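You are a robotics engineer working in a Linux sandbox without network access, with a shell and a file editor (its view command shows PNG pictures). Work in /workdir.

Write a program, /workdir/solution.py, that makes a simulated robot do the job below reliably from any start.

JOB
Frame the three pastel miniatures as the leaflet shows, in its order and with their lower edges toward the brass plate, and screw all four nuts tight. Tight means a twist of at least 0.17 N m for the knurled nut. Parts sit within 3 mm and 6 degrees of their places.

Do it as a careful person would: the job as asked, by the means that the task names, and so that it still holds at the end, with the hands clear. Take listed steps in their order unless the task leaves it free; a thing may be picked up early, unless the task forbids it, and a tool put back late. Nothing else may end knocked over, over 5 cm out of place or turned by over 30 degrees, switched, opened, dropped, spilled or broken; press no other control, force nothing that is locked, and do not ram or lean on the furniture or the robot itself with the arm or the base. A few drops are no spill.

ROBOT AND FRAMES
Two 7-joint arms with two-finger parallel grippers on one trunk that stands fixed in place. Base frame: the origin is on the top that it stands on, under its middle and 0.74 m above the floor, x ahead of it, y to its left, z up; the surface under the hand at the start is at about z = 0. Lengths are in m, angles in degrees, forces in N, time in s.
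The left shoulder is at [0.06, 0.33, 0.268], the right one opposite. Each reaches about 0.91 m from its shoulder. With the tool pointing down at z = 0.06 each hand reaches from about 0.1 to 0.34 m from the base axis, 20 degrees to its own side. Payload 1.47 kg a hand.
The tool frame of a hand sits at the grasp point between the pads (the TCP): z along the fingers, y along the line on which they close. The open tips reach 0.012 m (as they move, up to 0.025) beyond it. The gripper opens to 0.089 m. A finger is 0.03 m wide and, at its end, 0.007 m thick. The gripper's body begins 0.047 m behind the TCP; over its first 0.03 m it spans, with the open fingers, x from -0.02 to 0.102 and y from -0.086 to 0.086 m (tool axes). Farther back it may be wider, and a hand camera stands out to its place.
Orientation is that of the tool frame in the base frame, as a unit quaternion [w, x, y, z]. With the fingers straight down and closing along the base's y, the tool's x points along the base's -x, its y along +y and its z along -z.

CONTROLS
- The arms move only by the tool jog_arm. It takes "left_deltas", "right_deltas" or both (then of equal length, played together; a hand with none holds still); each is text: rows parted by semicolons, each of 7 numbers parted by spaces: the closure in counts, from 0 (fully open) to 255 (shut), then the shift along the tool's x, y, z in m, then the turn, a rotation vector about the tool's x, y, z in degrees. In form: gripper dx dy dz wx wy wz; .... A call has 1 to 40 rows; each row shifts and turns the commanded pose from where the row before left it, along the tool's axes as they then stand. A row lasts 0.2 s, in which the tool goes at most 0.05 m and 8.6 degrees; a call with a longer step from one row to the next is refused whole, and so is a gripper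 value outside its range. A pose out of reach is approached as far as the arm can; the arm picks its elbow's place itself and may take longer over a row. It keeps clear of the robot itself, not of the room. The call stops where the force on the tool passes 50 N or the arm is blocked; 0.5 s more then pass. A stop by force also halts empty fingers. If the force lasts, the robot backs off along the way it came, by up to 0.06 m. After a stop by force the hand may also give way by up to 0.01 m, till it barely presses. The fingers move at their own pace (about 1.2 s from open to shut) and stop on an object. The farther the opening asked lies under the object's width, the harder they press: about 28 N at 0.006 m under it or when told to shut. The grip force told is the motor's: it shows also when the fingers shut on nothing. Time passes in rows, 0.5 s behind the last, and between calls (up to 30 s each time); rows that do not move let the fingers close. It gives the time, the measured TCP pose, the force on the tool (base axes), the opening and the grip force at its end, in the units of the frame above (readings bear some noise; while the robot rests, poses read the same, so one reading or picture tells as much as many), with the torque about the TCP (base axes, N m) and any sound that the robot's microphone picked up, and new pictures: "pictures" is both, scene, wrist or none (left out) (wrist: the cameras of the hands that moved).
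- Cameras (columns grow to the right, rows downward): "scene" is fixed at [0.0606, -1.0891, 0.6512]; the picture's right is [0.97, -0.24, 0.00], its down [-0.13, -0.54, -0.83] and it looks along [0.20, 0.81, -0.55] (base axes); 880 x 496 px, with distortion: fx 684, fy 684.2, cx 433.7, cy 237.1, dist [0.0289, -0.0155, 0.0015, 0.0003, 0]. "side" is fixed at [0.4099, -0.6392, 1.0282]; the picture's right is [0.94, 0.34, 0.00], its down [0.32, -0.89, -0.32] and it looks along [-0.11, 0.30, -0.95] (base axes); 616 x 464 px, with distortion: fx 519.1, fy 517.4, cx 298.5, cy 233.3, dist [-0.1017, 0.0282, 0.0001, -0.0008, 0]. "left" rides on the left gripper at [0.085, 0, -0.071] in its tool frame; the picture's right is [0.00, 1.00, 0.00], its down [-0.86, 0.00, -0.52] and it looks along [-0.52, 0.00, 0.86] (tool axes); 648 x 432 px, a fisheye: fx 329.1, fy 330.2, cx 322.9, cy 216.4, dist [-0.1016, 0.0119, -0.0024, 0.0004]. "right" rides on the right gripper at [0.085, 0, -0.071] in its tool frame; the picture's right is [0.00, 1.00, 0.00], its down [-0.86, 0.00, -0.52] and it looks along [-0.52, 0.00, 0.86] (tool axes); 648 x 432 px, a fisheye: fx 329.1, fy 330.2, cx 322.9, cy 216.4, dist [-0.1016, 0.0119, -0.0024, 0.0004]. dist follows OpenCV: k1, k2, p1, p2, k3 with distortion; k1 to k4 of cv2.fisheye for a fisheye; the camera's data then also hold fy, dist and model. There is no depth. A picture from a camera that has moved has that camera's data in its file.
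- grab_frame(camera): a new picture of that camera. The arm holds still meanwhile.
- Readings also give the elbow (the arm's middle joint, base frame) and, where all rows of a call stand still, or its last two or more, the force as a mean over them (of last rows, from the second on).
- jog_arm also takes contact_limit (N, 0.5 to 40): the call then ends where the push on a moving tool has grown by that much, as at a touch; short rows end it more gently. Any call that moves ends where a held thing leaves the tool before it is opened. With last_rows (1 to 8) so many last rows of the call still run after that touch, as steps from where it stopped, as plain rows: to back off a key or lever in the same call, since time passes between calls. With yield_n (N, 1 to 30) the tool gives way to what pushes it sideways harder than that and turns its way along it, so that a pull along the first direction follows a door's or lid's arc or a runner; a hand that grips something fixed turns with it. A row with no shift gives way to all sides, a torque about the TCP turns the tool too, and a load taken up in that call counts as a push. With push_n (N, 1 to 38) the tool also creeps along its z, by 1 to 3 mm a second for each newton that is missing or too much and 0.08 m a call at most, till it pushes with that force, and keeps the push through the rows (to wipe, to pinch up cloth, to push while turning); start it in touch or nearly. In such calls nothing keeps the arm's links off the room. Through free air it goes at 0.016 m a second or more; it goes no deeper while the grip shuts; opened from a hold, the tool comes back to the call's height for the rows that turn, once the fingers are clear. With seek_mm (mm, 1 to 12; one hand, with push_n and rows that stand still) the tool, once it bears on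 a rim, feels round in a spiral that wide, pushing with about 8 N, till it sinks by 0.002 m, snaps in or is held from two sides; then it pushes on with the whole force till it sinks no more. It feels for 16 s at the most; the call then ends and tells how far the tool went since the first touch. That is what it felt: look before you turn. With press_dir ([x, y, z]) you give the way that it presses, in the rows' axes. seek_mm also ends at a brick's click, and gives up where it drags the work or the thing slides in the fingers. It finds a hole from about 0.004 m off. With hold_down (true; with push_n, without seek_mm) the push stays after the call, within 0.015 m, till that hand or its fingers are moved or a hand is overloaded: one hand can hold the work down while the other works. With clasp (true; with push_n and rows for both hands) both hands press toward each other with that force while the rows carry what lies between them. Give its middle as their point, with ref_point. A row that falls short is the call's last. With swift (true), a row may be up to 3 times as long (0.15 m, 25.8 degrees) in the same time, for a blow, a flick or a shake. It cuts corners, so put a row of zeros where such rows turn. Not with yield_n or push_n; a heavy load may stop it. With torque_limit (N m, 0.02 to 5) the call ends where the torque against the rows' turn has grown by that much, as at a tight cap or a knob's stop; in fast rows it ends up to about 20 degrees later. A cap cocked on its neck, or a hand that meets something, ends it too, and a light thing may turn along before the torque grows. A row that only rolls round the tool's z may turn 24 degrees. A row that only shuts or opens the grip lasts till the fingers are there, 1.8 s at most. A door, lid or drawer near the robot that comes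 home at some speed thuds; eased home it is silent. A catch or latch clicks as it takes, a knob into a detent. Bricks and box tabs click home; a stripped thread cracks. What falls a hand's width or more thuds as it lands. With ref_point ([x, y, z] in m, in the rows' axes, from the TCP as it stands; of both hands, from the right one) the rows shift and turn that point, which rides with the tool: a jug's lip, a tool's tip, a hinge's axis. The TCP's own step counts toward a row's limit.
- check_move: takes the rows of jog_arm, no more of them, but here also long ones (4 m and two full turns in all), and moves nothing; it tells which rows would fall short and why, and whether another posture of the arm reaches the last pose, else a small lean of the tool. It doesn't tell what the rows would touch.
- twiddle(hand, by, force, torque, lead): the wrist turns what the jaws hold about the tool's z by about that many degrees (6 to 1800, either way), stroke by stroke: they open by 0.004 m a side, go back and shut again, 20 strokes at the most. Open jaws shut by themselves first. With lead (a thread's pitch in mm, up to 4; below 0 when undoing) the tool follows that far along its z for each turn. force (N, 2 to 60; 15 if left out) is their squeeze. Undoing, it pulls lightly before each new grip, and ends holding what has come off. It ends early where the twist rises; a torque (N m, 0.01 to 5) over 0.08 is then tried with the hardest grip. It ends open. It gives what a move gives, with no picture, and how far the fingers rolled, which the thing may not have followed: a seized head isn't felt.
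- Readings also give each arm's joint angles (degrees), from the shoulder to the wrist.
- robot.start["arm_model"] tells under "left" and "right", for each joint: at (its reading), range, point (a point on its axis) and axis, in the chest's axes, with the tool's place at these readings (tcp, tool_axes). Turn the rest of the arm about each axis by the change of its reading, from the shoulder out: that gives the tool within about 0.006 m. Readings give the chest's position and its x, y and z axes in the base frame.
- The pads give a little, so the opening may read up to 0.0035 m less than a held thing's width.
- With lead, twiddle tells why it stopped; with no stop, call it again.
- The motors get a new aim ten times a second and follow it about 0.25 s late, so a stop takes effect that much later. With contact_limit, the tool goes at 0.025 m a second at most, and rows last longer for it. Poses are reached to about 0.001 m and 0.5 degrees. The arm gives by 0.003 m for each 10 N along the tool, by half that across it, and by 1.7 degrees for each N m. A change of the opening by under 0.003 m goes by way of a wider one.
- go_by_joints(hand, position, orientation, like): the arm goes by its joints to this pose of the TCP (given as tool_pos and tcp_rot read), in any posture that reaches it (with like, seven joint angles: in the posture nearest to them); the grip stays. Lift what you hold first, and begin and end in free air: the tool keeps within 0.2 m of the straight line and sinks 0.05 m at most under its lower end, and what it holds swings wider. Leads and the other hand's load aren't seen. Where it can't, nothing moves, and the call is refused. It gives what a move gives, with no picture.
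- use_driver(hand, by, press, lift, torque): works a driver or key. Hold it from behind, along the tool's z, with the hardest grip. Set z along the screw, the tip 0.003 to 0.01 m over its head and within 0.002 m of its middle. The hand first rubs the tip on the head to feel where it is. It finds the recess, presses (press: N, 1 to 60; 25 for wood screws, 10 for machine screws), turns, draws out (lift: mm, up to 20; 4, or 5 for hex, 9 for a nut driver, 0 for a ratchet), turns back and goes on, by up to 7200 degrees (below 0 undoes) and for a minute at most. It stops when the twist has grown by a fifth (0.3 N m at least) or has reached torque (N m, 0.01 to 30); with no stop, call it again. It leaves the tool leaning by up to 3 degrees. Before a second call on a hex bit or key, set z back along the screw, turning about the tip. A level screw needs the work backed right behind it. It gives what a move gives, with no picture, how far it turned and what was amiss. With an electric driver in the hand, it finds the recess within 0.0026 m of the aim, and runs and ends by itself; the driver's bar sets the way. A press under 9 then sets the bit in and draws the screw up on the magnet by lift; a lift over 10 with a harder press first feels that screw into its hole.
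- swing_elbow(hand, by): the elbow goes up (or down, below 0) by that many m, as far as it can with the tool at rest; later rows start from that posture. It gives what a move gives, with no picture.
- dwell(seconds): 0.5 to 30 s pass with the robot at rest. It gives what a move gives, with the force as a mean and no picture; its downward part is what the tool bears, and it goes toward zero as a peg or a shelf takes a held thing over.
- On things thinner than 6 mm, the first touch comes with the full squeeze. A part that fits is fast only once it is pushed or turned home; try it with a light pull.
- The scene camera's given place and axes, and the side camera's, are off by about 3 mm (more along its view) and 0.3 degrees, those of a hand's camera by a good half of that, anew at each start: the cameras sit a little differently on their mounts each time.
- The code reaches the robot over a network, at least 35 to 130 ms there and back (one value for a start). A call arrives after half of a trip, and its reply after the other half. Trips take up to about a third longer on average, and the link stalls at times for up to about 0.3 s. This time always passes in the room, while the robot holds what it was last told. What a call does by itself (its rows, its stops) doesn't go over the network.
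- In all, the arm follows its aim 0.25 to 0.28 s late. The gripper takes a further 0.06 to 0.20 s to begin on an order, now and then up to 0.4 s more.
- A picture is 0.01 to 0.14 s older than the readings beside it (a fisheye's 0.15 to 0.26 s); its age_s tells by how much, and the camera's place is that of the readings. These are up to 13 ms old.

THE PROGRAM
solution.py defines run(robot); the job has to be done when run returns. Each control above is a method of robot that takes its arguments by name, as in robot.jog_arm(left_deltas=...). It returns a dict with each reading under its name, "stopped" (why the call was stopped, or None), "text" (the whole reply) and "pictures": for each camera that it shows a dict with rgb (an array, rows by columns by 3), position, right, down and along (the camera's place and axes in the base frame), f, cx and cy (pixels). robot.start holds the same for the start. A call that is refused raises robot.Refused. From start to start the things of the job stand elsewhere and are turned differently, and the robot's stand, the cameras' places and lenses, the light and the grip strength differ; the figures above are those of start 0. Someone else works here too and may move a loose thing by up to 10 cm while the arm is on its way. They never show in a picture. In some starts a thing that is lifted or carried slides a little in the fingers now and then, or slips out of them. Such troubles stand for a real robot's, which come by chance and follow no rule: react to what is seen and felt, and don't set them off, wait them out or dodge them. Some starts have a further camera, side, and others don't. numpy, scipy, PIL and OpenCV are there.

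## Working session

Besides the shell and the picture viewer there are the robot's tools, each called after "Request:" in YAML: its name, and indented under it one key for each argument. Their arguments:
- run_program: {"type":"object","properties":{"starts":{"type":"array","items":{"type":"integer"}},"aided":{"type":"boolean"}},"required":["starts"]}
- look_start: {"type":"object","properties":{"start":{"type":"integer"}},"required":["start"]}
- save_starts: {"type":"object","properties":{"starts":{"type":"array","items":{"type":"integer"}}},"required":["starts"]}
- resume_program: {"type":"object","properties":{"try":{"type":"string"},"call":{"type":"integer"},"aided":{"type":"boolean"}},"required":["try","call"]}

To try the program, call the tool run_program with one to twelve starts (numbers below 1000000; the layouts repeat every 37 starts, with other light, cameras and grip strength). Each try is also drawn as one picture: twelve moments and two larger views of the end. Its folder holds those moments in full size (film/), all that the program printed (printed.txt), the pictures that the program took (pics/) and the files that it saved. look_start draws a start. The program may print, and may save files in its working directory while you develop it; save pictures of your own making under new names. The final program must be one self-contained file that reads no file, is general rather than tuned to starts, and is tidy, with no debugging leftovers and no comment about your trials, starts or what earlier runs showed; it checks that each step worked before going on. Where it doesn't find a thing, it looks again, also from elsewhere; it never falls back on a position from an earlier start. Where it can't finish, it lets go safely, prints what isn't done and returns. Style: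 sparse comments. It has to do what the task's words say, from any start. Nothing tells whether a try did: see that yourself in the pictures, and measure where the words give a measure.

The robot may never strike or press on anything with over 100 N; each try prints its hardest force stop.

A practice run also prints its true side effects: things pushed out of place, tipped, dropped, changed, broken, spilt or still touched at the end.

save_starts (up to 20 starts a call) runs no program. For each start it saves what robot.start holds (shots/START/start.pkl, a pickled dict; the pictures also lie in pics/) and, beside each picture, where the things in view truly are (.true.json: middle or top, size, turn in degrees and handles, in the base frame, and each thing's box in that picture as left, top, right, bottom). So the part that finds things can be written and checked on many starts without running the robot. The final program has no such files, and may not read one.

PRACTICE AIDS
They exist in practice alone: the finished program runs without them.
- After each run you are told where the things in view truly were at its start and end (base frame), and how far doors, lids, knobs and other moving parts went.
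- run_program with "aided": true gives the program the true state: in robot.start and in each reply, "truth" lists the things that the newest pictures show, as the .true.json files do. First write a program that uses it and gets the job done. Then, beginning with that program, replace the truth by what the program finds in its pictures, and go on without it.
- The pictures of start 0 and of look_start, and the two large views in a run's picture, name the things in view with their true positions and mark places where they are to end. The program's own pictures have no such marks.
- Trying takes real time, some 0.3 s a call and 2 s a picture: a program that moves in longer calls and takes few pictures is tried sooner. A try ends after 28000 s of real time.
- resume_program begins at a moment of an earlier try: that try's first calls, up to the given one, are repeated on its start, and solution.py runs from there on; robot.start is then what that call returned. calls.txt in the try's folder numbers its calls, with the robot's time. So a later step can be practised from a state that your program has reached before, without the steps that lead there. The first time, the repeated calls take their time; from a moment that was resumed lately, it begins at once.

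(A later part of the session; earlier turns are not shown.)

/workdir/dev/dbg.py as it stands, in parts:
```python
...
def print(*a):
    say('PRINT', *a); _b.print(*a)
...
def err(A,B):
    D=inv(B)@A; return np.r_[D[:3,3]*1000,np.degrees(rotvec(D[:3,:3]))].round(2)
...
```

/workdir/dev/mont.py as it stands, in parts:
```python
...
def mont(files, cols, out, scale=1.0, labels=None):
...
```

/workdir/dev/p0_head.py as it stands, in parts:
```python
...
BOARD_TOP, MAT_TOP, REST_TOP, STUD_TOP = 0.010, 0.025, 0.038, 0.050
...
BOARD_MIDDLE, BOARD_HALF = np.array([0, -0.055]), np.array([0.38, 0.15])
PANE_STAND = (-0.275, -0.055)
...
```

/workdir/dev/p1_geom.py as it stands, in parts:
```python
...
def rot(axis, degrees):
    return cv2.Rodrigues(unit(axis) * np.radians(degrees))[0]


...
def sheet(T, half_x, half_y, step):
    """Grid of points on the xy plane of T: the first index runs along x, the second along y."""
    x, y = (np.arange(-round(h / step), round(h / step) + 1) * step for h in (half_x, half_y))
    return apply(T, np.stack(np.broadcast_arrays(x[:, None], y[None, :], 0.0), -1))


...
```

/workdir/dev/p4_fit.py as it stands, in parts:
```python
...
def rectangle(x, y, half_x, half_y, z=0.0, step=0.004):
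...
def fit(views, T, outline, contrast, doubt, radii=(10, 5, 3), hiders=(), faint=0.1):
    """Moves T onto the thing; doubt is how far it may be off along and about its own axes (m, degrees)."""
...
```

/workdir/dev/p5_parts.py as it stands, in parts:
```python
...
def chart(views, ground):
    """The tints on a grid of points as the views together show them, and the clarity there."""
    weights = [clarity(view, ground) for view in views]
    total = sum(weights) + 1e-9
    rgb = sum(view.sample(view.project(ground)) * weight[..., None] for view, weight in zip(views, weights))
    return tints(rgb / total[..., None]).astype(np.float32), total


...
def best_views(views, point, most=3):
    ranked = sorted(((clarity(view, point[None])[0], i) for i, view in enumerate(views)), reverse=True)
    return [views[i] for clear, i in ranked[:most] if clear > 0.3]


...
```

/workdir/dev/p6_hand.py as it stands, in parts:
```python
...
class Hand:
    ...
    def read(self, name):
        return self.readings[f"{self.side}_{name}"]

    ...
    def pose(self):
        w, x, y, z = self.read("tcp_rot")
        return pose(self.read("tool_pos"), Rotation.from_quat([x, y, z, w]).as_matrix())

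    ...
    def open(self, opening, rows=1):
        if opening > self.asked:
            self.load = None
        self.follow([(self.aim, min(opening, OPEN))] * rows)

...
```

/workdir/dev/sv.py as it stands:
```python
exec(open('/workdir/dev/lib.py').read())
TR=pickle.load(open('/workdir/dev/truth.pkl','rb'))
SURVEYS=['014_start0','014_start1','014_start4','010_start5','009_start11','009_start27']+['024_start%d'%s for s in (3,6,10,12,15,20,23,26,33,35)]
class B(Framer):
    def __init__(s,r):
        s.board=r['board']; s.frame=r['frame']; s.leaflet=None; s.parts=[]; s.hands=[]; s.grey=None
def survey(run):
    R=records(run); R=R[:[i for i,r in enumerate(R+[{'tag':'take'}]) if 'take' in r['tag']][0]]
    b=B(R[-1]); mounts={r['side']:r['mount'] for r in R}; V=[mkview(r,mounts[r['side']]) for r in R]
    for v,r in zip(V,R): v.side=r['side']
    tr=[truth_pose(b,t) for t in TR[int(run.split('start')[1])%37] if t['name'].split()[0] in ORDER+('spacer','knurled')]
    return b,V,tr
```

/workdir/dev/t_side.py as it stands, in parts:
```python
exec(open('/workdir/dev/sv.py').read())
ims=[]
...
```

View /workdir/v/a.png

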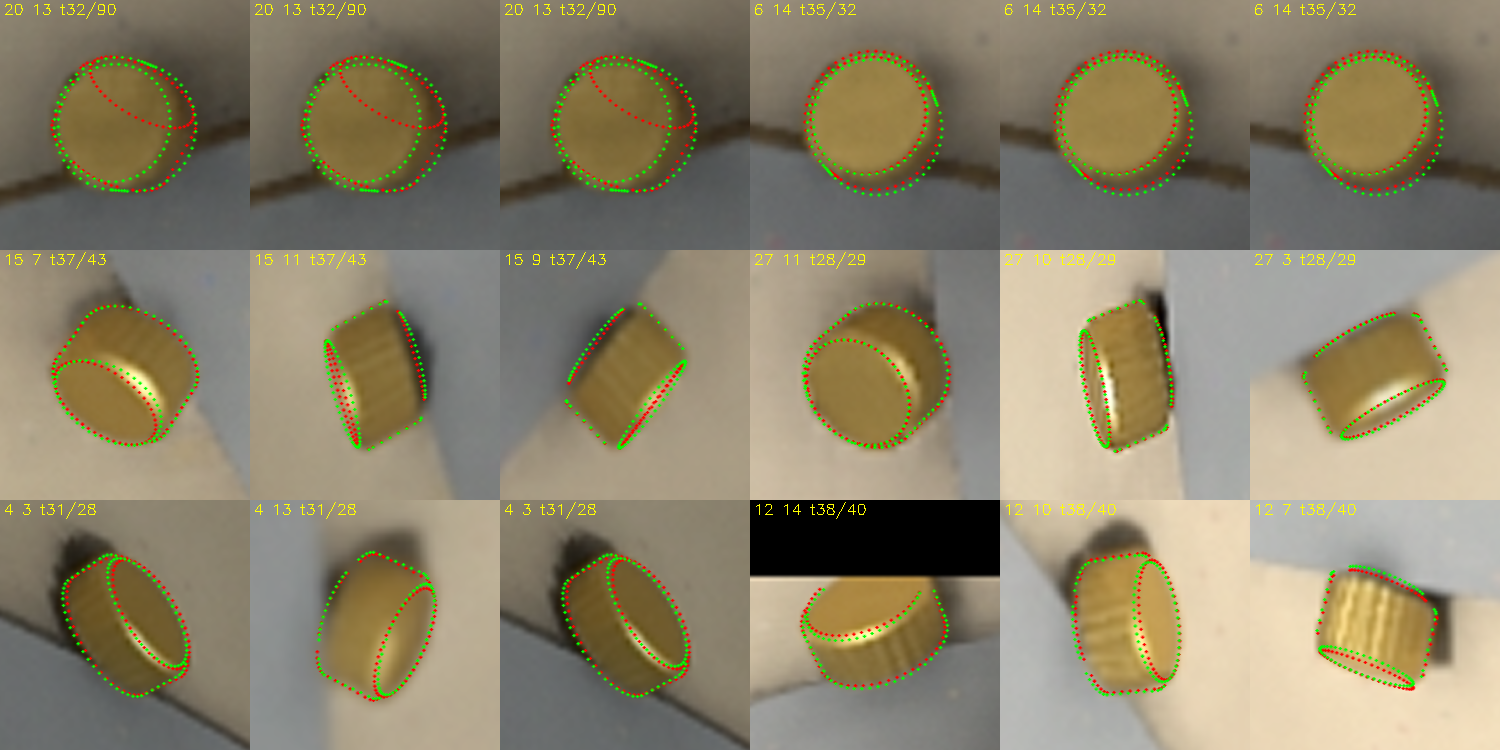

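```bash
cd /workdir && cat > dev/t_pn.py <<'E'
exec(open('/workdir/dev/sv.py').read())
BE=rectangle(*BOARD_MIDDLE,*BOARD_HALF,BOARD_TOP,0.012); ims=[]
for run in SURVEYS:
    b,V,tr=survey(run); T0=b.board@pose([*PANE_STAND,0.042],rot(Z,-90)); o=[]
    vs=best_views(V,T0[:3,3],4)
    for c,f in ((veiled_inside,0.04),(veiled_inside,0.025),(brighter_inside,0.04),(other_colour,0.04)):
        T,su=fit(vs,T0@pose([0.003,0.003,0]),pane_outline,c,[0.01,0.01,0,0,0,4],(10,5,3),faint=f); T2,su2=fit(vs,T0@pose([0.03,0.025,0],rot(Z,5)),pane_outline,c,[0.01,0.01,0,0,0,4],(10,5,3),faint=f)
        o.append('%.2f(%.2f)%s'%(su,su2,err(T,T0)[[0,1,5]].round(1)))
    T,su=fit(V,b.board,lambda e:BE,other_colour,[0.01,0.01,0,0,0,3],(6,3,3))
    print(run[9:],len(vs),*o,'| board %.2f'%su,err(T,b.board)[[0,1,5]].round(1))
    g=sheet(T0,0.22,0.16,0.002); t,W=chart(V,g); ims.append(np.rot90(np.clip(128+(-t[...,0]+np.median(t[...,0]))*1500,0,255).astype(np.uint8))[...,None].repeat(3,2).copy())
mont(ims,6,'/workdir/v/a.png',1)
E
python3 dev/t_pn.py
```

```text
0 4 0.45(0.04)[1.2 0.3 0.3] 0.48(0.06)[1.1 0.3 0.3] 0.33(0.02)[1.8 0.3 0.2] 0.61(0.07)[1.3 0.6 0.1] | board 0.74 [ 0.3 -0.3  0.1]
1 4 0.52(0.07)[ 0.5 -0.1  0. ] 0.53(0.09)[ 0.5 -0.1  0. ] 0.42(0.07)[-0.  -0.2  0.1] 0.78(0.09)[-0.   0.1  0. ] | board 0.86 [ 0.3  0.1 -0. ]
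4 4 0.58(0.05)[-0.1  0.  -0.1] 0.60(0.09)[-0.1  0.  -0.1] 0.46(0.06)[-0.1 -0.  -0.1] 0.67(0.09)[-0.   0.  -0.1] | board 0.76 [ 0.   0.1 -0. ]
5 4 0.48(0.07)[-1.4  0.5 -0.2] 0.50(0.08)[-1.   0.5 -0.2] 0.34(0.06)[0.8 0.1 0.1] 0.66(0.13)[0.9 0.1 0.1] | board 0.74 [-0.1 -0.1 -0. ]
11 4 0.59(0.07)[ 0.4  0.4 -0.1] 0.60(0.12)[ 0.4  0.4 -0.1] 0.45(0.07)[ 0.2  0.3 -0.1] 0.76(0.15)[-0.   0.1 -0. ] | board 0.81 [-0.2 -0.   0. ]
27 4 0.51(0.06)[-0.5  0.1 -0.3] 0.53(0.06)[-0.4  0.1 -0.3] 0.37(0.05)[-1.2 -0.3 -0. ] 0.64(0.10)[ 0.8 -0.3  0. ] | board 0.80 [ 0.  -0.1 -0. ]
3 4 0.58(0.08)[0.6 0.3 0. ] 0.60(0.10)[ 0.7  0.3 -0. ] 0.46(0.08)[0.4 0.3 0. ] 0.75(0.11)[0.2 0.3 0.1] | board 0.74 [ 0.6  0.3 -0. ]
6 4 0.57(0.08)[1.1 0.  0. ] 0.58(0.10)[1.2 0.  0. ] 0.42(0.05)[ 0.9 -0.   0.2] 0.79(0.10)[0.7 0.  0.2] | board 0.80 [0.1 0.1 0.1]
10 3 0.46(0.07)[1.2 0.3 0.1] 0.49(0.09)[1.2 0.3 0.1] 0.38(0.04)[2.3 0.5 0.1] 0.67(0.11)[1.3 0.6 0. ] | board 0.72 [0.5 0.1 0.1]
12 4 0.46(0.05)[ 0.1  0.2 -0. ] 0.48(0.07)[ 0.1  0.2 -0. ] 0.38(0.02)[0.2 0.2 0. ] 0.75(0.07)[ 0.2  0.3 -0. ] | board 0.76 [-0.  -0.2 -0.1]
15 4 0.50(0.02)[-0.3  0.4  0.1] 0.53(0.06)[-0.3  0.4  0.1] 0.36(0.03)[-0.2  0.3 -0. ] 0.71(0.07)[0.  0.5 0.1] | board 0.70 [0.6 0.3 0. ]
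20 4 0.47(0.05)[0.5 0.1 0. ] 0.49(0.09)[0.5 0.1 0. ] 0.36(0.03)[ 1.4  0.2 -0.1] 0.66(0.10)[ 0.6  0.3 -0.1] | board 0.78 [0.3 0.  0. ]
23 4 0.60(0.05)[-0.1  0.3  0.4] 0.63(0.07)[-0.1  0.3  0.3] 0.43(0.04)[0.1 0.3 0.4] 0.73(0.10)[0.5 0.3 0.4] | board 0.72 [ 0.1 -0.1  0. ]
26 3 0.45(0.04)[0.6 0.4 0.2] 0.47(0.06)[0.6 0.4 0.2] 0.39(0.04)[0.7 0.4 0.2] 0.75(0.08)[0.6 0.4 0.2] | board 0.74 [0.2 0.  0. ]
33 4 0.42(0.09)[ 0.4  0.4 -0.4] 0.52(0.13)[ 0.4  0.7 -0.5] 0.30(0.03)[ 0.1 -0.1 -0.2] 0.56(0.10)[ 0.1  0.  -0.3] | board 0.75 [ 0.4 -0.1  0.1]
35 4 0.45(0.03)[0.9 0.2 0.2] 0.48(0.06)[0.9 0.2 0.2] 0.38(0.04)[1.1 0.1 0.2] 0.74(0.08)[1.1 0.5 0.2] | board 0.72 [0.4 0.2 0.1]
```

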